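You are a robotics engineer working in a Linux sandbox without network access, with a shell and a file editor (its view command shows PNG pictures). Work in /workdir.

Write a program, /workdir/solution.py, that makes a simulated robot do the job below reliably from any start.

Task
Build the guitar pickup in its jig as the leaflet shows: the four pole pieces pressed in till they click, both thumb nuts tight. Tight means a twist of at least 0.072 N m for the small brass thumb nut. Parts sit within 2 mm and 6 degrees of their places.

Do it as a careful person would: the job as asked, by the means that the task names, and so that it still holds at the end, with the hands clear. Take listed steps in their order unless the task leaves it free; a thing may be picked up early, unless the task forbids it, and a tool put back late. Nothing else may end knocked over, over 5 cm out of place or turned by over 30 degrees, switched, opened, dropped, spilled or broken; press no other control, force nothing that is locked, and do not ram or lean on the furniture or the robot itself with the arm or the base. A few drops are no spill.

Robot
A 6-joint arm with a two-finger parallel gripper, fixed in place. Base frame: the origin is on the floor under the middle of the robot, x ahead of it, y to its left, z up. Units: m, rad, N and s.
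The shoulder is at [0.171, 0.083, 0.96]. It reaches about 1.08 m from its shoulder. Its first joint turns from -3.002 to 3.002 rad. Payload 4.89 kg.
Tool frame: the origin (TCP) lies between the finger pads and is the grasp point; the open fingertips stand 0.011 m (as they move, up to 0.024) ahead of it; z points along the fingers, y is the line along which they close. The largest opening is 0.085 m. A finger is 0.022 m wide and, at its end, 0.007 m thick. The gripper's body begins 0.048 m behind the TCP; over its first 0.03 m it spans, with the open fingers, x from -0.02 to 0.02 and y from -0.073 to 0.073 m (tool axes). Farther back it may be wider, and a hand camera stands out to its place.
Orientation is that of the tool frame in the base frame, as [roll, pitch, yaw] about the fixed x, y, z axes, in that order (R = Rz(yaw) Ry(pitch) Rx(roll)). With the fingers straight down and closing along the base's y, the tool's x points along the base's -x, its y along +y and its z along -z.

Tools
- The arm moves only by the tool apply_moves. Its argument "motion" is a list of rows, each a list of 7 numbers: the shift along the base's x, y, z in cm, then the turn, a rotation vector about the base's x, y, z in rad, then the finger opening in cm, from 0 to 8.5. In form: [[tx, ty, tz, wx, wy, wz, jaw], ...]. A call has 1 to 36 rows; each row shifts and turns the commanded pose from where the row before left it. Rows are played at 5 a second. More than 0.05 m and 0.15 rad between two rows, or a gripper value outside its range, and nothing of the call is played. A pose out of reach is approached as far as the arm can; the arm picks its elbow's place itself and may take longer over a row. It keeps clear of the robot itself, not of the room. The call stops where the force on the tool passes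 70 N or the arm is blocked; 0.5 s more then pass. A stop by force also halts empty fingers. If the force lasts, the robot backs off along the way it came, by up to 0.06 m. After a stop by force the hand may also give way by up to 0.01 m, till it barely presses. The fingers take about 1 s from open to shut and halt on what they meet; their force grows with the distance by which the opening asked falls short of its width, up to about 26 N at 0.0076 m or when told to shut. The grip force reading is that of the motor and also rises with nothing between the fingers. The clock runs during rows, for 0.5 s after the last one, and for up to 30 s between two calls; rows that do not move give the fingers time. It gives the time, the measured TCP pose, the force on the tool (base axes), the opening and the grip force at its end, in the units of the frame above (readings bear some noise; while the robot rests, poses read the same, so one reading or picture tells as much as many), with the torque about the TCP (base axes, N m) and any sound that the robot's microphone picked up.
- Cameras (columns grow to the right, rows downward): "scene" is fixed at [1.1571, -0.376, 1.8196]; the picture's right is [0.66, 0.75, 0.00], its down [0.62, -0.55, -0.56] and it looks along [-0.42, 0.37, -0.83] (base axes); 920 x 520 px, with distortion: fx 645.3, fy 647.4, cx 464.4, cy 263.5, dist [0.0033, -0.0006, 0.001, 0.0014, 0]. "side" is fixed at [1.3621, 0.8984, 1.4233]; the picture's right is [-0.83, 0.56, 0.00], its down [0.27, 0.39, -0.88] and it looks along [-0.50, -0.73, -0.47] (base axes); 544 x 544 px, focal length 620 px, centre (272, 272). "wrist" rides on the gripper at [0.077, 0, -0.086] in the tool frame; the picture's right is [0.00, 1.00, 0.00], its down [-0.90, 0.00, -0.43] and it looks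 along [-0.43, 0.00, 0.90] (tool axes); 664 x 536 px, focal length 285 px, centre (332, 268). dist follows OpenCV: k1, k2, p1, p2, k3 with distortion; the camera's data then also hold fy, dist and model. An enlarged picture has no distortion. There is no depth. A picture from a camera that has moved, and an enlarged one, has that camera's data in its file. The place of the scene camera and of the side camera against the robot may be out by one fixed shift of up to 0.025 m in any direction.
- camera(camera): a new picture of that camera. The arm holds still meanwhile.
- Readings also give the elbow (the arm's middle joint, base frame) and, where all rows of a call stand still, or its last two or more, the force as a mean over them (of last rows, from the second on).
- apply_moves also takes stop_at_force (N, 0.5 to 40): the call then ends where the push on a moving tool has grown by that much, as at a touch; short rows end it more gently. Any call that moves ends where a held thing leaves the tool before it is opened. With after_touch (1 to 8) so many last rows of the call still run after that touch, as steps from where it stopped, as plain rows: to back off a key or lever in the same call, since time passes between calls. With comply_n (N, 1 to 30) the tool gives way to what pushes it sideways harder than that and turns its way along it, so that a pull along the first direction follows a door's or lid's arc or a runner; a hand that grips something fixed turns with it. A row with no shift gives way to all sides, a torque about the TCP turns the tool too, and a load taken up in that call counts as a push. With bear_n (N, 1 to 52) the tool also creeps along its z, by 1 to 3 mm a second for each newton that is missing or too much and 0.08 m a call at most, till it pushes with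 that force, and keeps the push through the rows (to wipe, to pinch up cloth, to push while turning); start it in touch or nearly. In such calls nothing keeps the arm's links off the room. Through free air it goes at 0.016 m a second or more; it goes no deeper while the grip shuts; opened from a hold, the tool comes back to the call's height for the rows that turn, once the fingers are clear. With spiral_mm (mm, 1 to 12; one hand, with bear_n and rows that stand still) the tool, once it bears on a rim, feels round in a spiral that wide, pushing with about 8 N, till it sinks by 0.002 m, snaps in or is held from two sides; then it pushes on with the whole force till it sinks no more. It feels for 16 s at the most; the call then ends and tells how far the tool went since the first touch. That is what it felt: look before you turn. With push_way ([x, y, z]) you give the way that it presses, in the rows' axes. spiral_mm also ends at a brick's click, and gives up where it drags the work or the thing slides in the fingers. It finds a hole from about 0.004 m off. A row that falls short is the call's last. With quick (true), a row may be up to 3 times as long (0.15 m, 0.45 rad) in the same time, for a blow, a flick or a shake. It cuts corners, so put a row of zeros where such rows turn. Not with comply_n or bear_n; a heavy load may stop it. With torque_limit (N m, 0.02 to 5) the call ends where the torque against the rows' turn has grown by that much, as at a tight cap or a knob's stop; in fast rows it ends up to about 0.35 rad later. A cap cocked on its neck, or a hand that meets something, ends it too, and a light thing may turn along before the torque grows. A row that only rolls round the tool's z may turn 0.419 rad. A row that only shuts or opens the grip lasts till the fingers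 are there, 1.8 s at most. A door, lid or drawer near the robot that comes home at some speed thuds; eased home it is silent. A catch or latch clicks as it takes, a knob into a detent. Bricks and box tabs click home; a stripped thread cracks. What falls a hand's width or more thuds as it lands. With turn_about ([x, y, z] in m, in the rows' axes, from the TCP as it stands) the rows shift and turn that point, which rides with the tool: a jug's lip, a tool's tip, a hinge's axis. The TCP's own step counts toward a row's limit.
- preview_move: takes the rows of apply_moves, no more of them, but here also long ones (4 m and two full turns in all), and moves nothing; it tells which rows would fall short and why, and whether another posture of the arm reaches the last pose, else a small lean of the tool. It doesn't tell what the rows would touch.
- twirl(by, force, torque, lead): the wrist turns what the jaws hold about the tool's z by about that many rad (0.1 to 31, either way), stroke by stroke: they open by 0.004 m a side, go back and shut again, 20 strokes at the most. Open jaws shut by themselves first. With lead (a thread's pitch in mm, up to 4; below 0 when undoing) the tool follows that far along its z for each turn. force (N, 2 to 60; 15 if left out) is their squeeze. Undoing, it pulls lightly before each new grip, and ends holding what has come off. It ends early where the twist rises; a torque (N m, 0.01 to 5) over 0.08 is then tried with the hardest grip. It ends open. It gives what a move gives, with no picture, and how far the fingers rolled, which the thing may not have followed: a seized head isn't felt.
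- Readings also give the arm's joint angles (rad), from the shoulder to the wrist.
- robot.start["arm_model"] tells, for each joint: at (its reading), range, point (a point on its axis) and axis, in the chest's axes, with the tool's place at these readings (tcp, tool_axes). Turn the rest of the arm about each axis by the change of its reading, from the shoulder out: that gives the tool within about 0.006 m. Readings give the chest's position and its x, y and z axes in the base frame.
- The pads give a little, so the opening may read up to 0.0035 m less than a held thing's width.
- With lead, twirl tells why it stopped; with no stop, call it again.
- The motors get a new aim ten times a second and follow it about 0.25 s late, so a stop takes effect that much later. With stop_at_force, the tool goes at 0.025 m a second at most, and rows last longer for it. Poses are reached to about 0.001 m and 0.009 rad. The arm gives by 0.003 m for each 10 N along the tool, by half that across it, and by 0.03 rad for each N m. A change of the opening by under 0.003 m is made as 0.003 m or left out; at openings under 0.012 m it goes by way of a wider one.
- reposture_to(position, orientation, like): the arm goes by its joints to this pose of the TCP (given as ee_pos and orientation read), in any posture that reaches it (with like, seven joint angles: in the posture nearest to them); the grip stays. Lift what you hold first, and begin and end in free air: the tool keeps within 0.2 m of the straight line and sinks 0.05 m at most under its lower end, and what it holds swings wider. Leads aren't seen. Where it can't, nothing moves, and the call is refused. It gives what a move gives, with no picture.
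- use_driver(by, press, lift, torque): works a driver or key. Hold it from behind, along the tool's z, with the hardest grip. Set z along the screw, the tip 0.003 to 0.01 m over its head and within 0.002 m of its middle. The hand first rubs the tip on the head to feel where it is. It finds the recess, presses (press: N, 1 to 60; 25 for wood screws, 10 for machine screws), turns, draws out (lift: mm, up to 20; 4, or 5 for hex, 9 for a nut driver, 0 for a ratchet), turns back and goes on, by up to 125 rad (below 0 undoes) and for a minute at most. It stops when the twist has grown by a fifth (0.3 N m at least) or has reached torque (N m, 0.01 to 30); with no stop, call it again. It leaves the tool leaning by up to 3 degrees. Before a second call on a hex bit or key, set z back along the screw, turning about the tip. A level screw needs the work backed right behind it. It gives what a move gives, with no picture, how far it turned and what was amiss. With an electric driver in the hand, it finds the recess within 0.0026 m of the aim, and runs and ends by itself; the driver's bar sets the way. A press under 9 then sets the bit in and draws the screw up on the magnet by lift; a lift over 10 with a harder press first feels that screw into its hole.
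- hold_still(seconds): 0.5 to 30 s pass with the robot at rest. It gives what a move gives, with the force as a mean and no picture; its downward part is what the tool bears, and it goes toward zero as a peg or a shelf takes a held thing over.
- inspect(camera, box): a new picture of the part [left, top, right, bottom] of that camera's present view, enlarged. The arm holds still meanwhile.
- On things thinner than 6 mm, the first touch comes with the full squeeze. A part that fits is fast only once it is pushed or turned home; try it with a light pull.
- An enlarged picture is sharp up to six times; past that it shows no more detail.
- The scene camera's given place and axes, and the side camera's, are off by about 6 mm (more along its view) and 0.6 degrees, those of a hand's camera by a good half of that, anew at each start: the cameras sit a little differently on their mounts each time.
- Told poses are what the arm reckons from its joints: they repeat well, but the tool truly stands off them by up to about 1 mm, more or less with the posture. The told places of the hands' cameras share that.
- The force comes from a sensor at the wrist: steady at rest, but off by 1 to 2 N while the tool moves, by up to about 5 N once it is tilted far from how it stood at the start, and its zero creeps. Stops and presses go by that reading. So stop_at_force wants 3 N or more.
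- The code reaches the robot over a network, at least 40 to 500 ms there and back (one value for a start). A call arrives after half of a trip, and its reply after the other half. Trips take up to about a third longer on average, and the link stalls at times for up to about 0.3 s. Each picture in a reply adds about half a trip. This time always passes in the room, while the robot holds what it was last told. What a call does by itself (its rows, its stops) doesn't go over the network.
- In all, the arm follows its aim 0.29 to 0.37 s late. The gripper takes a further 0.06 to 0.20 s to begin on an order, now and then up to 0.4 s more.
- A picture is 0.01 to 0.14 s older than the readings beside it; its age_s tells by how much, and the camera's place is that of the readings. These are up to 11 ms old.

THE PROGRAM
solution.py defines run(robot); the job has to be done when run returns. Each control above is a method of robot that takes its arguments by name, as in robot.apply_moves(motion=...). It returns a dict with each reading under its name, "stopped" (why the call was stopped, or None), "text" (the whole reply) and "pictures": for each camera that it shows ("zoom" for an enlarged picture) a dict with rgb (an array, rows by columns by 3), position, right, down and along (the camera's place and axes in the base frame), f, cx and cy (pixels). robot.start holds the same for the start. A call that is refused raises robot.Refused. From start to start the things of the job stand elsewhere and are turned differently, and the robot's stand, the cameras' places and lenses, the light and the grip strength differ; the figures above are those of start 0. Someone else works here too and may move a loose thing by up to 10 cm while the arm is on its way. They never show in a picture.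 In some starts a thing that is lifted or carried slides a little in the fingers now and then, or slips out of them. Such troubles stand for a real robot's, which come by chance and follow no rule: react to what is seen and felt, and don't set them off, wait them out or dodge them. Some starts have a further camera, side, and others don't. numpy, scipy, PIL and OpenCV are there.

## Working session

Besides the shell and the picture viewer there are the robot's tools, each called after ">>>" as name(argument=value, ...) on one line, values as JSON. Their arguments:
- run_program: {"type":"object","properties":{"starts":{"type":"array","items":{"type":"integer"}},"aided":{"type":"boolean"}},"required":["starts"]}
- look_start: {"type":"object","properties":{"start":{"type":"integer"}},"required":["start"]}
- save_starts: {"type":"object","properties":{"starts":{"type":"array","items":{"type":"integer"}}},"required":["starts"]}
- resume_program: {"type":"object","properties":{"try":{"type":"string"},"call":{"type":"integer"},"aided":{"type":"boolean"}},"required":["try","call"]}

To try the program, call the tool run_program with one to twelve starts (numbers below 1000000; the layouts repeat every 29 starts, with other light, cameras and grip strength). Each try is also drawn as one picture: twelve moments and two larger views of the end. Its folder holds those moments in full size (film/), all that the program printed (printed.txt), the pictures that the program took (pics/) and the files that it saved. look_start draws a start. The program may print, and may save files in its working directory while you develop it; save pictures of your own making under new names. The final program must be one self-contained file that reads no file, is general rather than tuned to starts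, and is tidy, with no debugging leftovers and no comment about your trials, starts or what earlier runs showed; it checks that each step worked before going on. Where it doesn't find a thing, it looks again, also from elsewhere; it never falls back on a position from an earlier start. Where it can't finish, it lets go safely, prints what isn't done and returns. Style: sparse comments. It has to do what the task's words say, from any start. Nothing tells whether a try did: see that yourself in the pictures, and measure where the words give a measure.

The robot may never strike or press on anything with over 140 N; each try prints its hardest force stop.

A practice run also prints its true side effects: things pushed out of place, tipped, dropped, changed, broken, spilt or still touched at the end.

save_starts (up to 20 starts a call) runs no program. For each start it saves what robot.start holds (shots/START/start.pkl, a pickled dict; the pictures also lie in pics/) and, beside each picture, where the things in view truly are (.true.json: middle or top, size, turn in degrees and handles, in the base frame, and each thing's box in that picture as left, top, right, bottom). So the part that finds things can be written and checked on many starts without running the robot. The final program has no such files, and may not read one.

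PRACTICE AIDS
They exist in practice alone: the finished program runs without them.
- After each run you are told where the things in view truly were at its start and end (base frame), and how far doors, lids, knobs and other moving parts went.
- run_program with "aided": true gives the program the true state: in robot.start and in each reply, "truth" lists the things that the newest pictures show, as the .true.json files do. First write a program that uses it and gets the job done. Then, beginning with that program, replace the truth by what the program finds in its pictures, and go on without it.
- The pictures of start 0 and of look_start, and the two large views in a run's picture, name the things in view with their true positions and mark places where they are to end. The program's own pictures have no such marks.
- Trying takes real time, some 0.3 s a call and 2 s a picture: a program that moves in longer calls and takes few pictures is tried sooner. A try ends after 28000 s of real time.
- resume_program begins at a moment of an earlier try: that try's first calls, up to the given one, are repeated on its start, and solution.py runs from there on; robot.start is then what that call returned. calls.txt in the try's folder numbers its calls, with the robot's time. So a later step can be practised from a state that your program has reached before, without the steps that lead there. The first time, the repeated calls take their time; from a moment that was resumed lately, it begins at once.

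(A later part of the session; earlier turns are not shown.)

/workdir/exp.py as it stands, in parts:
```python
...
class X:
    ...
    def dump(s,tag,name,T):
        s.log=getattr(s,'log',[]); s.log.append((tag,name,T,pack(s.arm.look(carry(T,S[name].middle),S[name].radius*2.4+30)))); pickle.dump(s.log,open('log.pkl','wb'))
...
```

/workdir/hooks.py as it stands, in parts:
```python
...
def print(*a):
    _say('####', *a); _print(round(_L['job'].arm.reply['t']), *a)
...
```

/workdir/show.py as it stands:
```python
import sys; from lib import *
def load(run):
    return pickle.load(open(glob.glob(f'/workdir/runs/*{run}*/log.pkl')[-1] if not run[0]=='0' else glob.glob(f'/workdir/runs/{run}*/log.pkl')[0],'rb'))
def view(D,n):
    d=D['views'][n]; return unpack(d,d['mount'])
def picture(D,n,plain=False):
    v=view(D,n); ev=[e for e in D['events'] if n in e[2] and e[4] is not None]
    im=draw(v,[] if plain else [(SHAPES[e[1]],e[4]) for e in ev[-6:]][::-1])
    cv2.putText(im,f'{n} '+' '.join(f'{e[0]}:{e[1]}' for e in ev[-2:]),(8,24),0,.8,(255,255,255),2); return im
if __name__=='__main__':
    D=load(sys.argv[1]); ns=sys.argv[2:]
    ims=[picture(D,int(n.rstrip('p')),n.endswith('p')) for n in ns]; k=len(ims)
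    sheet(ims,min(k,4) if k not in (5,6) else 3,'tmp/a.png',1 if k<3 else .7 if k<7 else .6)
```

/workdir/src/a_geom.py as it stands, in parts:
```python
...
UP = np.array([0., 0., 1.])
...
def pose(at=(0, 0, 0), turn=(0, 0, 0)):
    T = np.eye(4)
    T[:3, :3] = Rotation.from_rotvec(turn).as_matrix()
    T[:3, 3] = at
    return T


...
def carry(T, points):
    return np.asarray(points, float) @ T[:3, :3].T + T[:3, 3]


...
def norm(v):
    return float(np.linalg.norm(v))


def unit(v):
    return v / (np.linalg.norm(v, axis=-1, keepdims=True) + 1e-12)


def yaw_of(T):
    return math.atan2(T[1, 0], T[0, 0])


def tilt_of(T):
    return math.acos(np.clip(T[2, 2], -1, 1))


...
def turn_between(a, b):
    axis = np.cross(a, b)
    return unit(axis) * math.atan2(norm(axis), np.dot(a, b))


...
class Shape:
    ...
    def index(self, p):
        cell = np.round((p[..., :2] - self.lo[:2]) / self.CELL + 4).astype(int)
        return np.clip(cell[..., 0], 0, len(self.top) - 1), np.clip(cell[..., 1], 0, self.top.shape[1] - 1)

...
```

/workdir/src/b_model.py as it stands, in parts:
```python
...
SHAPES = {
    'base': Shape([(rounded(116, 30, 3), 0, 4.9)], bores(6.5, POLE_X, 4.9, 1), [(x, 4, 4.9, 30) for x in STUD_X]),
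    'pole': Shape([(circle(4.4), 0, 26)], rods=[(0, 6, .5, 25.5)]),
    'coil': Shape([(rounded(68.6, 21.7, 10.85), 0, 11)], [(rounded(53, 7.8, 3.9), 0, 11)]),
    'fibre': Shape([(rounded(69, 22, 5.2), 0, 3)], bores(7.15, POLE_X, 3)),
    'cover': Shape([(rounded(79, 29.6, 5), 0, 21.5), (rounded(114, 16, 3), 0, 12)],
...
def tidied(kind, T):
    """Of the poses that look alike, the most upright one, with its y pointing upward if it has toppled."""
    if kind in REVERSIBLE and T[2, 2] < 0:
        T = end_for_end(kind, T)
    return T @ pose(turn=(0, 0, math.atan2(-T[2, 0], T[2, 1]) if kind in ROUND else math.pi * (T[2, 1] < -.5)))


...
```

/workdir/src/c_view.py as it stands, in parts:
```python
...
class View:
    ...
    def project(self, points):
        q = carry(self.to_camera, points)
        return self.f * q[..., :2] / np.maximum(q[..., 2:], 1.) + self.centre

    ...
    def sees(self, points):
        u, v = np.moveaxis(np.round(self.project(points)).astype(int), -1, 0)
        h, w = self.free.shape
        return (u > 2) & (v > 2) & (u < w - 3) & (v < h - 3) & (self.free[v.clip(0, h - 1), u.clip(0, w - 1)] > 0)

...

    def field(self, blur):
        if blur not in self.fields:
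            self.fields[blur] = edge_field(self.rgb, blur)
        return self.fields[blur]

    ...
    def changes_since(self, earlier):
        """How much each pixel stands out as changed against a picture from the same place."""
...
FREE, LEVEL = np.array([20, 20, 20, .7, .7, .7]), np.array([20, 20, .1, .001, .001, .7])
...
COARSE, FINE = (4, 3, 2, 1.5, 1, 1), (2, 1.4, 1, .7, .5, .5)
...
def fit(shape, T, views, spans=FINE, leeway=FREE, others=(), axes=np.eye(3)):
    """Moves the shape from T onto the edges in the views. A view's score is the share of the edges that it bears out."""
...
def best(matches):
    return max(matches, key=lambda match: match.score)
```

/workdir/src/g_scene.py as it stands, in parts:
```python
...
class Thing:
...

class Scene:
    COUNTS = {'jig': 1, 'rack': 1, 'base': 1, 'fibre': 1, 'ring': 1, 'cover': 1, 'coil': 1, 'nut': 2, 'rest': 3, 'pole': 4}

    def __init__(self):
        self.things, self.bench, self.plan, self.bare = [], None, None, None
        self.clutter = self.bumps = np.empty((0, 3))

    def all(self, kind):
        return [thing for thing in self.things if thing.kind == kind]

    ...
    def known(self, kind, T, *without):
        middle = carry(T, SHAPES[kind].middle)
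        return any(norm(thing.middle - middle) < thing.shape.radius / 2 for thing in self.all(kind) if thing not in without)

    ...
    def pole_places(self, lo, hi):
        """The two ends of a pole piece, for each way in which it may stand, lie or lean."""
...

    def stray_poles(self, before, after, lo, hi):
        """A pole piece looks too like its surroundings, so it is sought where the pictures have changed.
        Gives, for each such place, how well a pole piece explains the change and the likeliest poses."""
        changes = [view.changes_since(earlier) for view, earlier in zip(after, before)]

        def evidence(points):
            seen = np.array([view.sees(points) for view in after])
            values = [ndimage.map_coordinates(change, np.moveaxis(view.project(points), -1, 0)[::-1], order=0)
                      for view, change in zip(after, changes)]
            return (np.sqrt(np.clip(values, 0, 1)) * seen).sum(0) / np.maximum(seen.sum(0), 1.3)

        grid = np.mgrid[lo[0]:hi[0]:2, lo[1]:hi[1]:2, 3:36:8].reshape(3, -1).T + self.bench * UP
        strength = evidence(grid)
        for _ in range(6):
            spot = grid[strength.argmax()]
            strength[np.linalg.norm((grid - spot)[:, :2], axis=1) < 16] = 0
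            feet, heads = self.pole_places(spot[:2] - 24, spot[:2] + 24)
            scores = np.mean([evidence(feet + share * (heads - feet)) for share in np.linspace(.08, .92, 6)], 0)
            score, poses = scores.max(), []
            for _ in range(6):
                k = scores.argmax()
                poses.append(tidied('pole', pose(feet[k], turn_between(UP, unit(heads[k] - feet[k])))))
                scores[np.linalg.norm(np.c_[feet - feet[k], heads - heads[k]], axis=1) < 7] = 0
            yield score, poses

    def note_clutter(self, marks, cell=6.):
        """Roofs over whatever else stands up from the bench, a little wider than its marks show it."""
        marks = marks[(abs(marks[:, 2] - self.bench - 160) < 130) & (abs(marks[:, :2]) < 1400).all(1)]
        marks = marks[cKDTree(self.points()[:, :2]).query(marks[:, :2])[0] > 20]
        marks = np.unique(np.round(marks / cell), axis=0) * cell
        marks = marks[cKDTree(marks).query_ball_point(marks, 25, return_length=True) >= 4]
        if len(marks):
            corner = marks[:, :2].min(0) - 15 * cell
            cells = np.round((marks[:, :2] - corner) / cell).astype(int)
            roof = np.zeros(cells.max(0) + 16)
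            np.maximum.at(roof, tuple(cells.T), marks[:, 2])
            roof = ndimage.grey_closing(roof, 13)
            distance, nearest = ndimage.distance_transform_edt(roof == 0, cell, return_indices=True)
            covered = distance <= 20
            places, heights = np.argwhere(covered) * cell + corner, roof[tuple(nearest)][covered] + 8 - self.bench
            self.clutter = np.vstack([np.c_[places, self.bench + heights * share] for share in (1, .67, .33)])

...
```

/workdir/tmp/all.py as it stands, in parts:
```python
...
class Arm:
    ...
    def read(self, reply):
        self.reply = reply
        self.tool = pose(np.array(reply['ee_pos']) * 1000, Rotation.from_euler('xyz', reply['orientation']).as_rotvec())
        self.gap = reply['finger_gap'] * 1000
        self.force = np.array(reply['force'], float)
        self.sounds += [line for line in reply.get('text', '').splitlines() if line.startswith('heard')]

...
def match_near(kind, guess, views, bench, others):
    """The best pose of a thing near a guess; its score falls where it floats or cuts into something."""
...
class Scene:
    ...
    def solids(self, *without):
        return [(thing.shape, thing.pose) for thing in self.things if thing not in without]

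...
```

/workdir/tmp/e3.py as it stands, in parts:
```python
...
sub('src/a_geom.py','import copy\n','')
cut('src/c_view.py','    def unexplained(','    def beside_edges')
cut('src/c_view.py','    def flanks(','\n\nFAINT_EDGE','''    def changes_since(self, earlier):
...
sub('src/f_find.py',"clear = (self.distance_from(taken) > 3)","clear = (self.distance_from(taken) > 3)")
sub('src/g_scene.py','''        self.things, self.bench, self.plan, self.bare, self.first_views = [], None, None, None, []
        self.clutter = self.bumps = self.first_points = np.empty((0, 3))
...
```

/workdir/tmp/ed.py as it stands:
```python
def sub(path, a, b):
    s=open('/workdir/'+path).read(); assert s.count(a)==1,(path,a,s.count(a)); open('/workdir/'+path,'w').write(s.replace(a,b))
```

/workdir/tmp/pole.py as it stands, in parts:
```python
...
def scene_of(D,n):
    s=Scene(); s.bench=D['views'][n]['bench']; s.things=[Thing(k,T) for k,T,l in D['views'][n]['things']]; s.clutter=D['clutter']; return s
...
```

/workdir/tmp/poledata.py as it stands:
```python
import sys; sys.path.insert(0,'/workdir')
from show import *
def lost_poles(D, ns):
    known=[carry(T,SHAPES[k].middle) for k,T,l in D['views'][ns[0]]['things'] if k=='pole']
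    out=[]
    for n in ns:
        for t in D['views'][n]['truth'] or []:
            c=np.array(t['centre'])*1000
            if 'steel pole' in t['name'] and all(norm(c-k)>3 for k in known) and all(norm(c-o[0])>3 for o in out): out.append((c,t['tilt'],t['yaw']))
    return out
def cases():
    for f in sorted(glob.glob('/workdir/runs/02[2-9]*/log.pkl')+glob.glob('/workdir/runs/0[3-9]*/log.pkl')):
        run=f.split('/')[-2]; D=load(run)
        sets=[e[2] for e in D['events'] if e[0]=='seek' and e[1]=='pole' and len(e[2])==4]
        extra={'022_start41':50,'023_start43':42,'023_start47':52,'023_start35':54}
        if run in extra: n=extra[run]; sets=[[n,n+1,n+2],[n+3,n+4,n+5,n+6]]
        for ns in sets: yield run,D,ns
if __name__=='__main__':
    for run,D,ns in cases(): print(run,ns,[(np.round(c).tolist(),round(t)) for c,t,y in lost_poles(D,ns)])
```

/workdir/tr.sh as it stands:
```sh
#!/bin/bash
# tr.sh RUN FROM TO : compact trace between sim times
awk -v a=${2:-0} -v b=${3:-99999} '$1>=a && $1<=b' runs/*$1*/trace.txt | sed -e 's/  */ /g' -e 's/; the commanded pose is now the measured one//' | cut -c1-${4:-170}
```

```bash
cd /workdir && ./tr.sh 026_start128 122 330 170 | grep -v "check_held\|near" | head -90; python show.py 026_start128 18 19 24 25
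```

```text
 122.8 v17 feel 1 short 7.05 at [ 851.1 -325.9 878.6] F [-0.5 0.1 1.1] ()
 122.8 v17 > let_go
 134.7 v19 fit follow_base jig (858.9 -85.1 860.1 y1.54 t0.00) d [ 0.29 0.07 -0. 0. -0. 0.48] s [0.3 0.34]
 134.7 v19 > take base(688.6 -72.7 860.1 y1.43 t0.00) (858.9 -85.1 868.2 y1.54 t0.00)
 138.6 v21 locate 1 base(688.5 -72.5 860.1 y1.43 t0.00) TRUE [-0.5 -0.5 -0.1] t0:0
 138.6 v21 > pick base(688.5 -72.5 860.1 y1.43 t0.00) Grip(c0.4 [688.54 -72.52 883.81] yaw1.43 lean0.00 shut30.0 wide37.0 spare3.5 bench1)
 144.4 v22 fit pick base (688.3 -72.4 860.1 y1.43 t0.00) d [-0.2 0.12 -0.04 -0.15 0.04 -0.14] s [0.86]
 148.3 v22 feel 1 short 0.63 at [688.5 -72.6 882.9] F [ 0.1 -0.6 0.2] ()
 152.8 v23 > lower_onto (858.9 -85.1 868.2 y1.54 t0.00)
 168.3 v24 settle [-0.21 -0.36 -0.19 -0.36]
 170.2 v24 feel 1 short 4.35 at [859. -85.2 894.7] F [0. 0.6 0.5] (5,)
 173.2 v25 settle [ 0.27 -0.09 0.25 -0.09]
 175.2 v25 feel 1 short 5.45 at [859.5 -85.8 895.4] F [-0.2 0.1 0.4] (5,)
 179.7 v26 settle [ 0.29 -0.02 -0.15 -0. ]
 181.5 v26 feel 1 short 5.12 at [858.6 -85.4 895.3] F [0. 0.2 0. ] (5,)
 190.8 v27 settle [-0.07 -0.27 -0.02 -0.27]
 192.7 v27 feel 1 short 5.15 at [858.9 -87.1 895.2] F [-0.3 -0.3 0. ] (5,)
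 194.1 v28 #### Trying again: the base plate sits badly in the fingers
 194.1 v28 > recover
 196.3 v29 > set_down
 206.2 v29 feel 1 short 7.23 at [693.4 -64.6 884.2] F [0.2 0.3 1.3] ()
 206.2 v29 > let_go
 209.3 v29 > install base 0 True
 215.5 v31 fit follow_base jig (859.2 -85.0 860.1 y1.55 t0.00) d [ 0.28 0.1 -0. -0. -0. 0.72] s [0.4 0.41]
 215.5 v31 > take base(693.3 -63.2 860.1 y1.57 t0.00) (859.2 -85.0 868.2 y1.55 t0.00)
 219.6 v33 locate 1 base(694.2 -63.6 860.1 y1.57 t0.00) TRUE [-0.2 -0.4 -0.1] t0:0
 219.6 v33 > pick base(694.2 -63.6 860.1 y1.57 t0.00) Grip(c0.4 [694.19 -63.59 883.81] yaw1.57 lean0.00 shut30.0 wide37.0 spare3.5 bench1)
 225.3 v34 fit pick base (694.1 -63.5 860.1 y1.57 t0.00) d [-0.06 0.12 -0.05 -0.19 0.03 -0.12] s [0.88]
 229.3 v34 feel 1 short 0.73 at [694.6 -63.7 883. ] F [ 0.7 -0.2 0.8] ()
 234.1 v35 > lower_onto (859.2 -85.0 868.2 y1.55 t0.00)
 241.7 v36 settle [ 0.11 0.23 -0.12 0.23]
 243.7 v36 feel 1 short 3.27 at [859.8 -85. 893.9] F [ 0.7 0.2 -0.7] (5,)
 256.0 v37 settle [-0.06 0.21 0.24 0.21]
 258.1 v37 feel 1 short 3.42 at [859.5 -85.4 893.8] F [0.6 0.3 0.7] (5,)
 270.4 v38 settle [-0.29 0.01 -0.02 -0. ]
 272.3 v38 feel 1 short 5.49 at [858.9 -85.5 895.7] F [ 0. -0.6 1.4] (5,)
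 279.8 v39 settle [0.38 0.09 0.37 0.09]
 281.8 v39 feel 1 short 4.63 at [859.8 -86.3 894.9] F [-0.2 0.3 0.6] (5,)
 286.4 v40 settle [-0.14 -0.02 -0.29 -0.02]
 288.2 v40 feel 1 short 5.22 at [858.6 -86.2 895.3] F [ 0.2 -0.2 0.6] (5,)
 292.8 v41 settle [ 0.25 -0.05 0.17 -0.04]
 295.1 v41 feel 1 short 2.21 at [859.9 -86.6 892.3] F [0.2 0.5 1. ] (5,)
 295.1 v41 > let_go
 298.8 v41 > confirm base(859.9 -85.2 869.0 y1.56 t0.00) (859.2 -85.0 868.2 y1.55 t0.00) 0
 305.0 v43 fit confirm base (860.1 -85.5 868.2 y1.56 t0.00) d [ 0.9 -0.44 -0.05 -0.13 -0.01 1.34] s [0.79 0.76]
 305.0 v43 fit confirm base (860.1 -85.5 868.2 y1.56 t0.00) d [ 0.2 -0.23 -0.85 -0.21 -0.32 0.75] s [0.79 0.76]
 305.0 v43 fit confirm base (860.1 -85.5 868.2 y1.56 t0.00) d [ 0.9 -0.44 -0.05 -0.22 -0.32 0.75] s [0.79 0.76]
 305.0 v43 fit follow_base base (860.1 -85.5 868.2 y1.56 t0.00) d [ 0.01 -0.01 -0. -0. 0. 1.3 ] s [0.79 0.77]
 305.0 v43 > install pole -22.50 False
 319.4 v49 > take pole(750.3 -103.0 864.6 y1.57 t0.00) (859.9 -108.0 869.2 y1.56 t0.00)
 323.5 v51 fit locate pole (750.1 -103.1 864.6 y1.57 t0.00) d [-0.2 -0.09 -0. -0. -0.02 -0. ] s [0.72 0.82]
 323.5 v51 locate 1 pole(750.1 -103.1 864.6 y1.57 t0.00) TRUE [-0.1 0.1 -0.6] t0:0
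 323.5 v51 > pick pole(750.1 -103.1 864.6 y1.57 t0.00) Grip(c0.0 [ 750.13 -103.13 905.59] yaw0.26 lean0.00 shut6.0 wide13.0 spare7.8 bench0)
 328.4 v52 fit pick pole (750.4 -102.9 864.6 y-2.88 t0.00) d [ 0.26 0.2 -0. -0. 0. -0. ] s [0.81]
```

View /workdir/tmp/a.png

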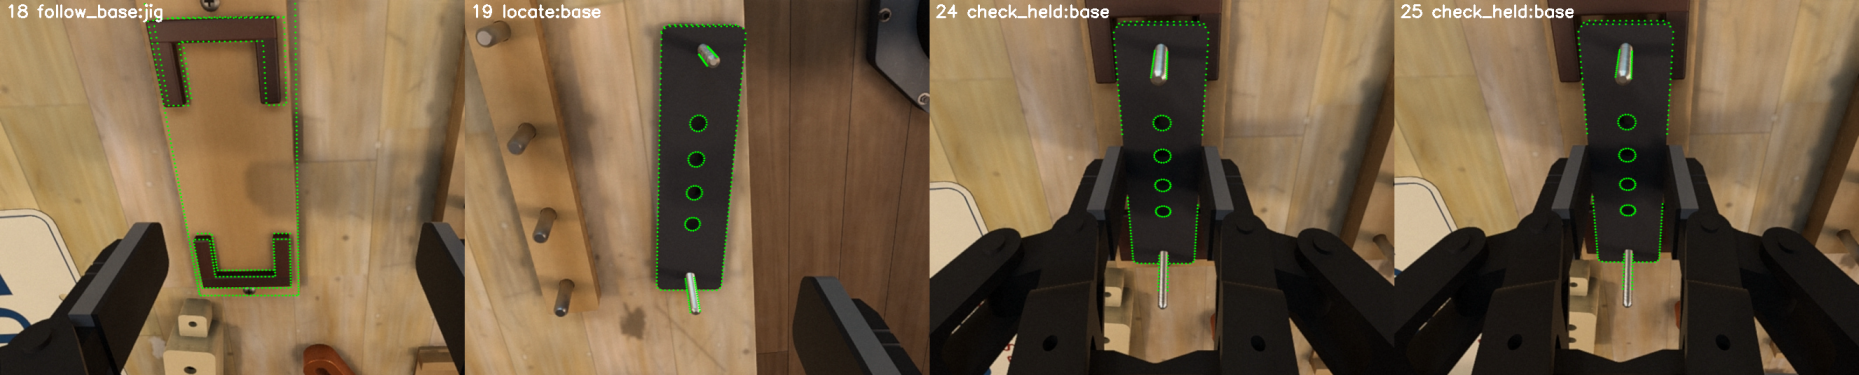

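```bash
cd /workdir && cat > tmp/jig.py <<'E'
import sys; sys.path.insert(0,'/workdir')
from show import *
for f in sorted(glob.glob('/workdir/runs/02[2-9]*/log.pkl')):
    D=pickle.load(open(f,'rb'))
    e=[e for e in D['events'] if e[0]=='follow_base' and e[1]=='jig']
    if not e: continue
    e=e[0]; V=[view(D,n) for n in e[2]]
    a=fit(SHAPES['jig'],e[3],V,FINE,LEVEL/4)
    b=fit(SHAPES['jig'],e[3],V,COARSE+FINE,LEVEL/4)
    c=best(fit(SHAPES['jig'],e[3]@pose((0,y,0),(0,0,t)),V,COARSE[1:]+FINE,LEVEL/4) for y in (-1.5,0,1.5) for t in (-.03,0,.03))
    print(f.split('/')[-2],*['%.2f (%.1f %.1f %.3f)'%(m.score,*m.pose[:2,3],yaw_of(m.pose)) for m in (a,b,c)], '%.1f %.1f %.3f'%(*e[3][:2,3],yaw_of(e[3])))
E
OMP_NUM_THREADS=1 python tmp/jig.py; python show.py 026_start128 17 18
```

```text
024_start100 0.65 (760.0 114.9 1.570) 0.65 (760.0 114.9 1.570) 0.65 (760.0 114.9 1.570) 759.8 115.0 1.571
024_start103 0.68 (909.8 65.0 1.571) 0.67 (909.8 64.9 1.571) 0.68 (909.8 65.0 1.571) 909.6 65.1 1.572
024_start104 0.67 (810.0 65.5 1.572) 0.67 (810.0 65.4 1.572) 0.67 (810.0 65.4 1.572) 809.9 65.3 1.572
024_start126 0.52 (809.9 14.8 1.572) 0.52 (809.9 14.7 1.572) 0.52 (809.9 14.8 1.572) 809.7 14.9 1.573
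024_start93 0.63 (860.0 -35.1 1.571) 0.63 (860.0 -35.1 1.571) 0.63 (860.0 -35.1 1.571) 859.7 -35.1 1.571
024_start96 0.58 (909.9 -35.0 1.572) 0.58 (909.9 -35.0 1.572) 0.58 (909.9 -35.0 1.572) 909.6 -35.0 1.574
025_start117 0.61 (860.2 -84.6 1.572) 0.61 (860.2 -84.6 1.572) 0.61 (860.2 -84.6 1.572) 860.1 -84.5 1.572
025_start118 0.62 (760.1 65.0 1.571) 0.62 (760.1 65.0 1.571) 0.62 (760.1 65.0 1.571) 760.2 65.0 1.572
025_start119 0.64 (860.2 65.1 1.572) 0.64 (860.2 65.0 1.572) 0.64 (860.2 65.0 1.572) 860.3 65.1 1.572
025_start120 0.65 (810.4 65.1 1.571) 0.65 (810.4 65.1 1.571) 0.65 (810.4 65.1 1.571) 810.2 64.8 1.571
025_start121 0.57 (859.2 -85.2 1.570) 0.56 (859.2 -85.3 1.570) 0.57 (859.2 -85.2 1.570) 859.0 -85.6 1.571
025_start123 0.64 (810.3 14.9 1.571) 0.65 (810.3 14.7 1.571) 0.65 (810.3 14.7 1.571) 810.3 14.8 1.571
026_start118 0.69 (760.1 64.8 1.570) 0.69 (760.1 64.8 1.570) 0.69 (760.1 64.8 1.570) 760.2 64.9 1.572
026_start121 0.54 (859.4 -85.4 1.570) 0.54 (859.4 -85.5 1.571) 0.54 (859.4 -85.4 1.570) 859.1 -85.7 1.572
026_start124 0.68 (810.8 14.3 1.570) 0.68 (810.8 14.2 1.570) 0.68 (810.8 14.2 1.570) 810.8 14.4 1.571
026_start127 0.47 (760.1 15.1 1.570) 0.47 (760.1 15.1 1.570) 0.47 (760.1 15.1 1.570) 759.8 15.0 1.575
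026_start128 0.32 (858.9 -85.1 1.543) 0.39 (859.3 -85.3 1.553) 0.65 (860.2 -85.1 1.571) 858.6 -85.2 1.538
026_start130 0.68 (860.3 -34.7 1.572) 0.67 (860.3 -34.8 1.572) 0.67 (860.3 -34.8 1.572) 860.1 -34.9 1.571
```

View /workdir/tmp/a.png

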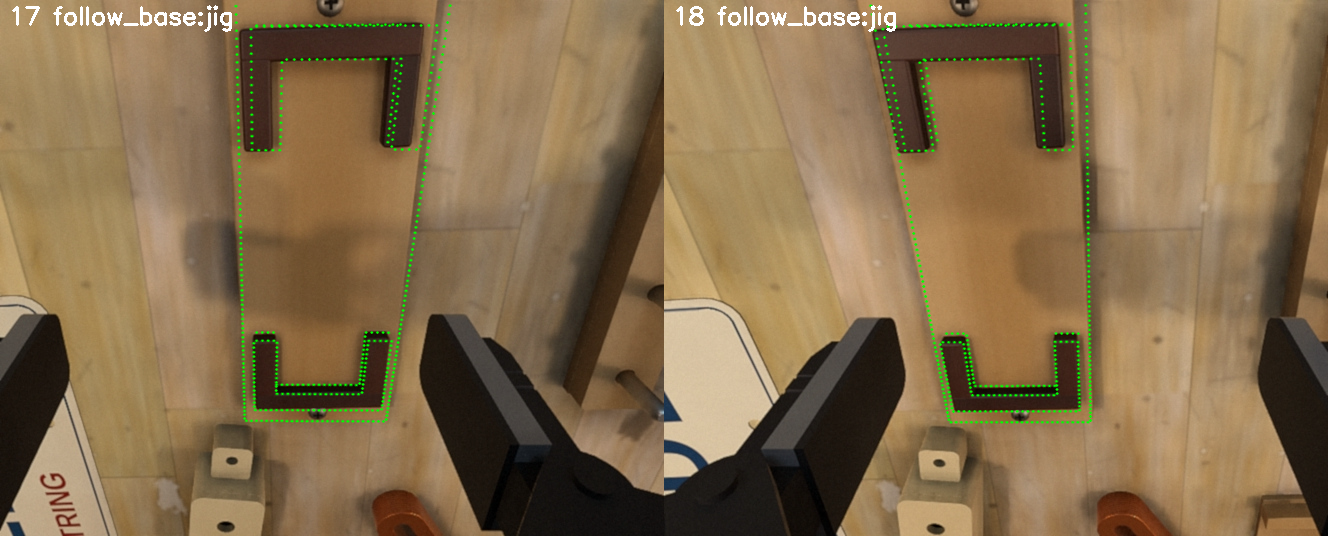

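```bash
cd /workdir && python show.py 026_start130 93p 112p 126 127 128 64 65 82; tail -5 runs/026_start130/printed.txt
```

```text
1048 Trying again: the pole piece is no longer where it was
1105 Trying again: there is no room to grip the pole piece
1117 Trying again: the pole piece is no longer where it was
1242 Stopped: the pole piece was not found. Not fitted: pole piece, pole piece
cpu 111 views 337 calls 496
```

View /workdir/tmp/a.png

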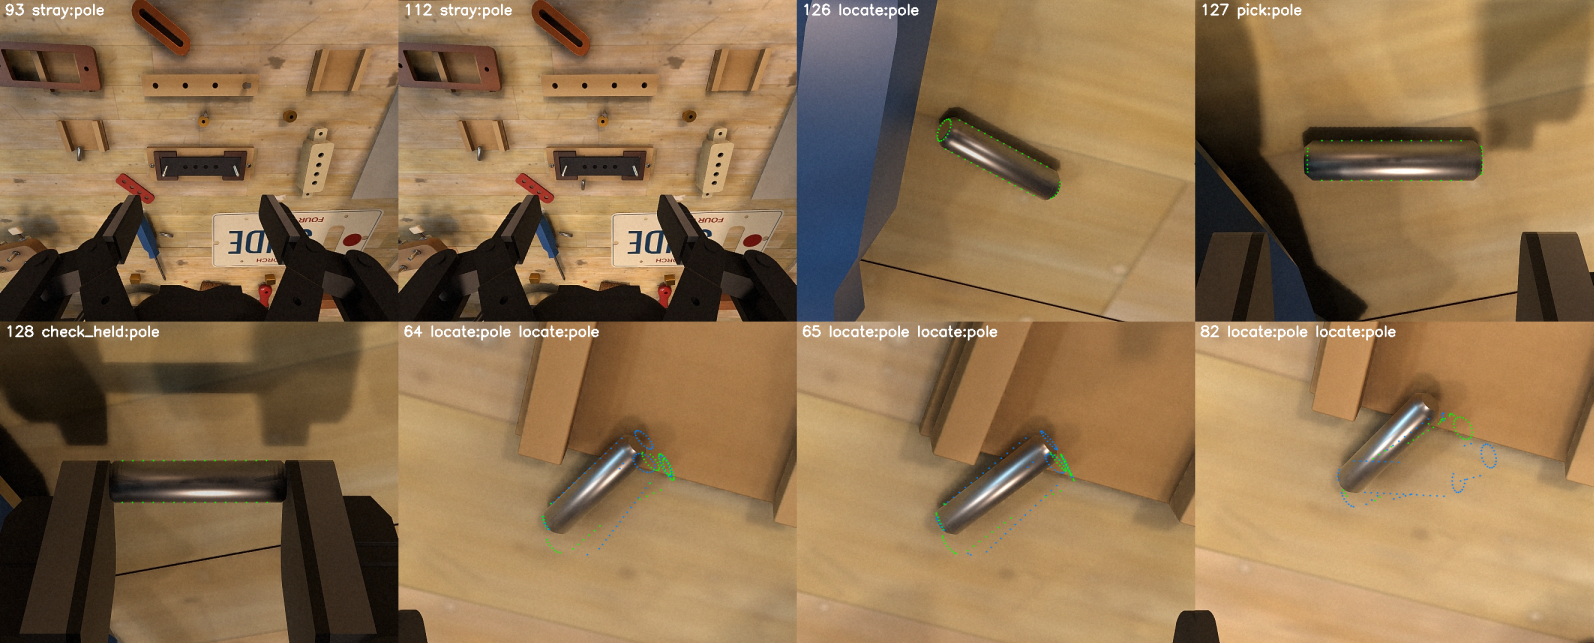

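```bash
cd /workdir && cp -r src v4 && cat tmp/ed.py && python - <<'E'
import sys; sys.path.insert(0,'tmp')
from ed import sub
sub('src/c_view.py','''    def field(self, blur):''','''    def beside(self, cloud):
        """A mask that blanks out a thing."""
        hull = cv2.convexHull(self.project(cloud).clip(-1e4, 1e4).astype(np.int32))
        return cv2.erode(cv2.fillConvexPoly(np.ones_like(self.free), hull, 0), None, iterations=round(self.f / 120))

    def field(self, blur):''')
s=open('src/g_scene.py').read()
a=s.index('    def stray_poles'); b=s.index('    def note_clutter')
s=s[:a]+'''    def stray_poles(self, before, after, lo, hi):
        """A pole piece looks too like its surroundings, so it is sought where the pictures have changed.
        Gives, for each such place, how well a pole piece explains the change and the likeliest poses."""
        changes = [view.changes_since(earlier) for view, earlier in zip(after.views, before.views)]

        def evidence(points):
            seen = np.array([view.sees(points) for view in after.views])
            values = [ndimage.map_coordinates(change, np.moveaxis(view.project(points), -1, 0)[::-1], order=0)
                      for view, change in zip(after.views, changes)]
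            return (np.sqrt(np.clip(values, 0, 1)) * seen).sum(0) / np.maximum(seen.sum(0), 1.3)

        def explain(thing):
            for view, change in zip(after.views, changes):
                change *= view.beside(thing.cloud)

        for thing in before.things:
            if thing.kind == 'pole' and not self.known('pole', thing.pose):
                yield 1 - evidence(carry(thing.pose, np.outer((12, 16, 20, 24), UP))).mean(), [thing.pose]
        for things, others in ((before.things, after.things), (after.things, before.things)):
            for thing in things:
                if not any(other.kind == thing.kind and abs(other.cloud - thing.cloud).max() < 2 for other in others):
                    explain(thing)
        grid = np.mgrid[lo[0]:hi[0]:3, lo[1]:hi[1]:3, 3:36:8].reshape(3, -1).T + self.bench * UP
        for _ in range(5):
            spot = grid[evidence(grid).argmax()]
            feet, heads = self.pole_places(spot[:2] - 28, spot[:2] + 28)
            scores = np.mean([evidence(feet + share * (heads - feet)) for share in np.linspace(.08, .92, 6)], 0)
            score, poses = scores.max(), []
            for _ in range(40):
                k = scores.argmax()
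                poses.append(tidied('pole', pose(feet[k], turn_between(UP, unit(heads[k] - feet[k])))))
                scores[np.linalg.norm(np.c_[feet - feet[k], heads - heads[k]], axis=1) < 4] = 0
            yield score, poses
            explain(Thing('pole', poses[0]))
            grid = grid[np.linalg.norm(grid - spot, axis=1) > 10]

'''+s[b:]
s=s.replace('''class Scene:
''','''Snapshot = collections.namedtuple('Snapshot', 'views things')


class Scene:
''')
open('src/g_scene.py','w').write(s)
E
cat > tmp/stray.py <<'E'
import sys,time; sys.path.insert(0,'/workdir/tmp')
from pole import *
def snap(D,ns): return Snapshot([view(D,n) for n in ns],scene_of(D,ns[0]).things)
out=[]
for k,f in enumerate(sorted(glob.glob('/workdir/runs/026*/log.pkl'))):
    if k%2!=int(sys.argv[1]): continue
    run=f.split('/')[-2]; D=load(run); last=None
    for e in D['events']:
        if e[0]!='stray': continue
        ns=e[2]; s=scene_of(D,ns[0]); truth=lost_poles(D,ns)
        key=sorted(tuple(np.round(c/3)) for c,_,_ in truth)
        if key==last: continue
        last=key; j=s.all('jig')[0].pose[:2,3]; t=time.process_time()
        R=sorted(s.stray_poles(snap(D,e[3]),snap(D,ns),j+(-250,-370),j+(190,330)),key=lambda r:-r[0])
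        d=lambda P:min([norm(carry(P[0],(0,0,13))-c) for c,_,_ in truth]+[99])
        print(run,ns[0],len(truth),'%.0fs'%(time.process_time()-t),' '.join('%.2f%s%s'%(sc,'h'*(len(P)==1),'*%d'%d(P) if d(P)<12 else '') for sc,P in R),flush=True)
        out.append((run,ns[0],R,truth))
pickle.dump(out,open(f'/workdir/tmp/stray{sys.argv[1]}.pkl','wb'))
E
export OMP_NUM_THREADS=1; (python tmp/stray.py 0 > tmp/o0 2>&1 & python tmp/stray.py 1 > tmp/o1 2>&1; wait); cat tmp/o0 tmp/o1
```

```text
def sub(path, a, b):
    s=open('/workdir/'+path).read(); assert s.count(a)==1,(path,a,s.count(a)); open('/workdir/'+path,'w').write(s.replace(a,b))
026_start118 41 1 2s 0.80*0 0.38*7 0.31 0.26h 0.26 0.26
026_start118 90 1 2s 0.60*2 0.40 0.39 0.35 0.31 0.30h
026_start118 119 1 2s 0.74*3 0.33*6 0.31h 0.29 0.20 0.08
026_start118 154 1 2s 0.72*2 0.45*4 0.30h 0.28 0.10 0.07
026_start124 41 1 2s 0.83*2 0.37 0.28h 0.26 0.18 0.10
026_start124 90 1 2s 0.76*1 0.38 0.31h 0.30 0.20 0.14
026_start124 125 1 2s 0.75*1 0.41 0.31h 0.22 0.22 0.17
026_start128 54 1 2s 0.83*0 0.41 0.28h 0.25 0.21 0.16
026_start128 115 0 2s 0.74 0.42 0.32h 0.31 0.18 0.14
026_start121 32 1 2s 0.72*4 0.56*5 0.41 0.28h 0.25 0.18
026_start121 78 2 2s 0.82*1 0.70*2 0.68 0.61 0.49 0.32h 0.28h
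026_start121 107 2 2s 0.70*2 0.65 0.63*1 0.59 0.51*5 0.33h 0.28h 0.28h
026_start121 132 2 2s 0.70*2 0.66 0.61 0.53*5 0.40 0.31h 0.30h 0.28h 0.28h
026_start127 36 1 2s 0.77*0 0.36 0.31 0.30 0.30h 0.26
026_start127 90 1 1s 0.72*4 0.59 0.52*6 0.40 0.34h 0.11
026_start130 36 1 2s 0.76*3 0.42*6 0.29 0.26h 0.19 0.16
026_start130 58 1 2s 0.78*2 0.39 0.37*8 0.35 0.32*10 0.25h
026_start130 76 1 2s 0.77*3 0.49 0.40 0.32 0.30 0.30h 0.26h
026_start130 92 1 2s 0.71*0 0.47 0.42 0.38 0.30h 0.27 0.26h 0.26h
026_start130 111 2 2s 0.74*1 0.70*1 0.44 0.40 0.39 0.29h 0.28h 0.27h 0.25h
026_start130 154 3 1s 0.78*2 0.74 0.74 0.73*1 0.70 0.31h 0.29h 0.26h 0.26h
026_start130 193 2 1s 0.78*2 0.74 0.74 0.69 0.67 0.30h 0.30h 0.28h 0.26h
```

```bash
cd /workdir && cat > tmp/close.py <<'E'
import sys,time; sys.path.insert(0,'/workdir/tmp')
from pole import *
for run,n0,R,truth in pickle.load(open(f'/workdir/tmp/stray{sys.argv[1]}.pkl','rb')):
    D=load(run); sets=sorted({tuple(e[2]) for e in D['events'] if e[0]=='locate' and e[1]=='pole' and e[2][0]>n0})
    for sc,P in R[:3]:
        if len(P)==1: continue
        mid=carry(P[0],(0,0,13))
        for ns in sets:
            if ns[0]>n0+30: break
            V=[view(D,n) for n in ns]
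            if max(norm(v.project(mid)-(332,268)) for v in V)<130 and all(v.f>400 for v in V):
                s=scene_of(D,ns[0]); s.things=[t for t in s.things if t.kind!='pole' or norm(t.middle-mid)>10]
                t0=time.process_time()
                tries=sorted((fit(SHAPES['pole'],T,V,COARSE[1:],FREE/4) for T in P),key=lambda m:-m.score)
                F=best(match_near('pole',m.pose,V,s.bench,s.solids()) for m in tries[:4])
                T=[t for n in ns for t in D['views'][n]['truth'] or [] if 'steel pole' in t['name']]
                m=carry(F.pose,(0,0,13)); t=min(T,key=lambda t:norm(np.array(t['centre'])*1000-m),default=None)
                print(run,n0,ns[0],'lead %.2f'%sc,'%.1fs'%(time.process_time()-t0),'quick',np.array([m.score for m in tries[:4]]),'s%.2f c%.2f'%(F.score,F.colour),np.round(m),t and (np.round(np.array(t['centre'])*1000-m,1),round(t['tilt'])),round(math.degrees(tilt_of(F.pose))),flush=True)
                break
E
export OMP_NUM_THREADS=1; (python tmp/close.py 0 > tmp/o0 2>&1 & python tmp/close.py 1 > tmp/o1 2>&1; wait); cat tmp/o0 tmp/o1
```

```text
026_start118 41 47 lead 0.80 0.6s quick [0.57 0.42 0.42 0.42] s0.78 c0.56 [758.  42. 877.] (array([ 0.7, -0.1, -1.1]), 90) 90
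026_start118 41 47 lead 0.38 0.6s quick [0.38 0.27 0.25 0.25] s0.67 c0.52 [777.  19. 877.] (array([-18.1,  23.3,  -1.1]), 90) 66
026_start118 90 98 lead 0.60 0.6s quick [0.42 0.41 0.38 0.36] s0.83 c0.42 [761.  72. 885.] (array([ 0.3, -0.4, -0.8]), 0) 0
026_start118 90 102 lead 0.39 0.6s quick [0.41 0.39 0.33 0.32] s0.20 c0.12 [754.  74. 873.] (array([ 7.2, -1.6, 10.5]), 0) 61
026_start118 119 125 lead 0.74 0.6s quick [0.55 0.41 0.41 0.39] s0.69 c0.58 [716.  69. 864.] (array([ 0.1, -0.1, -0.5]), 90) 90
026_start118 119 125 lead 0.33 0.6s quick [0.31 0.31 0.3  0.28] s0.34 c0.49 [716.  65. 864.] (array([ 0.3,  4.4, -0.5]), 90) 90
026_start118 154 164 lead 0.72 0.6s quick [0.46 0.38 0.36 0.34] s0.53 c0.54 [715.  72. 864.] (array([ 0.6,  0.8, -0.5]), 90) 90
026_start118 154 164 lead 0.45 0.7s quick [0.33 0.31 0.3  0.29] s0.42 c0.54 [716.  70. 865.] (array([-0.1,  2.8, -1.9]), 90) 90
026_start124 41 47 lead 0.83 0.6s quick [0.6  0.49 0.47 0.45] s0.76 c0.50 [812.  -3. 879.] (array([ 0. ,  0.9, -2.8]), 90) 90
026_start124 90 96 lead 0.76 0.6s quick [0.5  0.45 0.37 0.37] s0.69 c0.37 [801.  24. 879.] (array([-0.3,  0.8, -2.6]), 90) 90
026_start124 125 131 lead 0.75 0.6s quick [0.74 0.34 0.22 0.22] s0.85 c0.42 [710. -34. 887.] (array([-0.3,  0.5, -2.5]), 0) 0
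026_start128 54 60 lead 0.83 0.6s quick [0.67 0.63 0.48 0.47] s0.76 c0.31 [857. -91. 876.] (array([-0.2, -0.5,  0.2]), 90) 90
026_start128 115 121 lead 0.74 0.6s quick [0.05 0.05 0.05 0.04] s0.06 c0.43 [ 797. -139.  863.] None 90
026_start128 115 121 lead 0.42 0.6s quick [0.11 0.1  0.1  0.09] s0.13 c0.27 [ 806. -154.  869.] None 60
026_start121 32 38 lead 0.72 0.5s quick [0.66 0.6  0.45 0.39] s0.80 c0.54 [ 783. -114.  863.] (array([1. , 0.1, 0.5]), 90) 90
026_start121 32 38 lead 0.56 0.7s quick [0.46 0.37 0.32 0.31] s0.67 c0.56 [ 782. -114.  863.] (array([ 2.1, -0. ,  0.5]), 90) 90
026_start121 78 84 lead 0.82 0.6s quick [0.62 0.54 0.45 0.41] s0.75 c0.47 [ 849. -131.  876.] (array([ 1.2,  0.1, -0.1]), 90) 90
026_start121 107 115 lead 0.70 0.4s quick [0.78 0.56 0.55 0.54] s0.79 c0.60 [ 783. -114.  863.] (array([1.4, 0.3, 0.5]), 90) 90
026_start121 107 113 lead 0.65 0.5s quick [0.19 0.15 0.14 0.13] s0.14 c0.25 [ 863. -308.  863.] (array([ -2.7, 200. ,  19.4]), 0) 90
026_start121 107 117 lead 0.63 0.5s quick [0.78 0.75 0.25 0.24] s0.82 c0.40 [761. -70. 884.] (array([0.2, 0.1, 1.1]), 0) 0
026_start127 36 42 lead 0.77 0.5s quick [0.8  0.59 0.36 0.33] s0.87 c0.57 [704. -14. 873.] (array([ 0.1,  0.2, -0.3]), 0) 0
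026_start127 36 42 lead 0.31 0.6s quick [0.33 0.27 0.26 0.24] s0.26 c0.64 [696. -14. 873.] (array([ 8.1, -0.3, -0.3]), 0) 0
026_start127 90 96 lead 0.72 0.6s quick [0.48 0.39 0.38 0.38] s0.65 c0.71 [796.  38. 863.] (array([ 0.5, -1.7,  3.8]), 113) 90
026_start127 90 96 lead 0.52 0.6s quick [0.36 0.32 0.31 0.26] s0.36 c0.33 [791.  43. 868.] (array([ 6.3, -7.3, -0.8]), 113) 45
026_start130 36 46 lead 0.76 0.6s quick [0.49 0.42 0.42 0.4 ] s0.64 c0.72 [778. -65. 863.] (array([ 0. , -1. , -0.2]), 90) 90
026_start130 36 46 lead 0.42 0.6s quick [0.27 0.22 0.2  0.2 ] s0.40 c0.61 [777. -70. 863.] (array([ 0.8,  4.3, -0.2]), 90) 90
026_start130 58 64 lead 0.78 0.5s quick [0.6  0.47 0.39 0.32] s0.66 c0.49 [ 843. -213.  863.] (array([-1. , -0. ,  1.8]), 100) 90
026_start130 58 64 lead 0.37 0.6s quick [0.27 0.23 0.19 0.19] s0.36 c0.35 [ 848. -209.  863.] (array([-6. , -4.2,  1.8]), 100) 90
026_start130 76 84 lead 0.77 0.5s quick [0.83 0.62 0.54 0.48] s0.81 c0.68 [1011. -100.  863.] (array([-0.7, -0.4, -0.2]), 90) 90
026_start130 76 82 lead 0.49 0.6s quick [0.26 0.25 0.24 0.2 ] s0.29 c0.37 [ 848. -208.  863.] (array([-5.7, -5.3,  1.8]), 100) 90
026_start130 76 98 lead 0.40 0.6s quick [0.18 0.17 0.13 0.12] s0.24 c0.29 [757. -55. 880.] (array([24.8, 25.8, -7.2]), 0) 40
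026_start130 92 119 lead 0.47 0.6s quick [0.28 0.23 0.23 0.22] s0.32 c0.36 [ 847. -209.  867.] (array([-4.7, -3.6, -1.9]), 100) 90
026_start130 92 100 lead 0.42 0.6s quick [0.19 0.19 0.18 0.16] s0.34 c0.61 [765. -22. 873.] (array([16.9, -7.5, -0.3]), 0) 35
```

```bash
cd /workdir && grep "touch_bench" runs/026*/trace.txt | cut -c1-150; grep "locate 1" runs/026_start124/trace.txt | cut -c1-120 | head -20; python show.py 026_start124 47p 48p 131p 132p; cp tmp/a.png tmp/b.png; python show.py 026_start127 96p 97p; cp tmp/a.png tmp/c.png;  python show.py 026_start118 47p 48p; python -c "
import cv2,numpy as np
b,c,a=[cv2.imread('tmp/%s.png'%k) for k in 'bca']
x=np.hstack([c,a]); x=cv2.resize(x,(b.shape[1],b.shape[0])); cv2.imwrite('tmp/a.png',np.vstack([b,x]))"
```

```text
runs/026_start118/trace.txt:  80.3 v13   touch_bench (np.float64(860.56), array([-2.24, -3.77,  8.17, -2.48,  1.21, -9.6 ]), 1728)
runs/026_start121/trace.txt:  79.7 v13   touch_bench (np.float64(859.61), array([ 6.43,  2.98, -1.45,  2.38, -6.51, -0.52]), 3759)
runs/026_start124/trace.txt:  82.2 v13   touch_bench (np.float64(861.41), array([-4.32,  2.1 , -1.66,  7.27,  3.06,  2.24]), 2766)
runs/026_start127/trace.txt:  80.2 v13   touch_bench (np.float64(860.26), array([ 1.84,  0.02, -7.76, -4.26,  1.42, -5.92]), 2334)
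runs/026_start128/trace.txt:  90.0 v13   touch_bench (np.float64(860.11), array([-2.44,  2.9 ,  5.97,  3.65, -2.92,  1.56]), 3942)
runs/026_start130/trace.txt:  82.5 v13   touch_bench (np.float64(860.26), array([ 4.1 ,  0.17, -2.14,  7.88,  5.67,  7.01]), 3018)
  89.2 v15    locate 1 fibre(818.2 -62.6 871.2 y1.90 t0.28) TRUE [-0.2  1.  -1.6] t16:15
 123.8 v21    locate 1 base(685.6 146.2 870.2 y0.60 t0.20) TRUE [-0.6  0.7 -0.9] t11:11
 156.2 v25    locate 1 base(705.0 -279.8 861.5 y0.00 t0.00) TRUE [-1.   0.8 -1.5] t0:0
 205.7 v38    locate 1 pole(700.9 -3.2 865.9 y1.57 t0.00) TRUE [-0.9  0.2 -1.9] t0:0
 250.1 v49    locate 1 pole(813.5 -15.8 877.9 y-3.06 t1.57) TRUE [-0.4  0.9 -1.9] t90:89
 259.9 v53    locate 1 pole(813.8 -15.9 877.2 y-3.06 t1.57) TRUE [-0.7  0.9 -1.2] t90:89
 289.8 v57    locate 1 pole(938.0 -15.1 864.4 y2.35 t1.57) TRUE [-0.2  0.  -1.4] t90:89
 330.7 v61    locate 1 pole(884.9 -47.8 861.4 y0.85 t0.00) TRUE [-0.9  0.8 -1.4] t180:0
 379.0 v74    locate 1 pole(701.0 32.8 865.9 y1.57 t0.00) TRUE [-1.   0.2 -1.9] t0:0
 426.2 v87    locate 1 pole(700.9 68.9 865.9 y1.57 t0.00) TRUE [-0.9  0.1 -1.9] t0:0
 469.8 v98    locate 1 pole(788.3 25.7 878.7 y1.46 t1.57) TRUE [-0.2  0.8 -2.7] t90:89
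 479.6 v102   locate 1 pole(788.4 25.9 878.6 y1.45 t1.57) TRUE [-0.3  0.6 -2.6] t90:89
 507.5 v106   locate 1 pole(937.5 -15.1 864.4 y2.36 t1.57) TRUE [-0.7  0.9 -1.4] t90:89
 549.3 v110   locate 1 pole(884.5 -49.0 861.4 y1.12 t0.00) TRUE [-0.5  0.  -1.4] t0:0
 596.8 v123   locate 1 pole(700.8 -39.3 865.9 y1.57 t0.00) TRUE [-0.8  0.3 -1.9] t0:0
 633.0 v133   locate 1 pole(710.3 -33.5 874.5 y1.90 t0.00) TRUE [-0.3  0.5 -2.5] t0:0
 642.8 v137   locate 1 pole(710.1 -33.4 874.7 y1.03 t0.00) TRUE [-0.1  0.4 -2.7] t0:0
```

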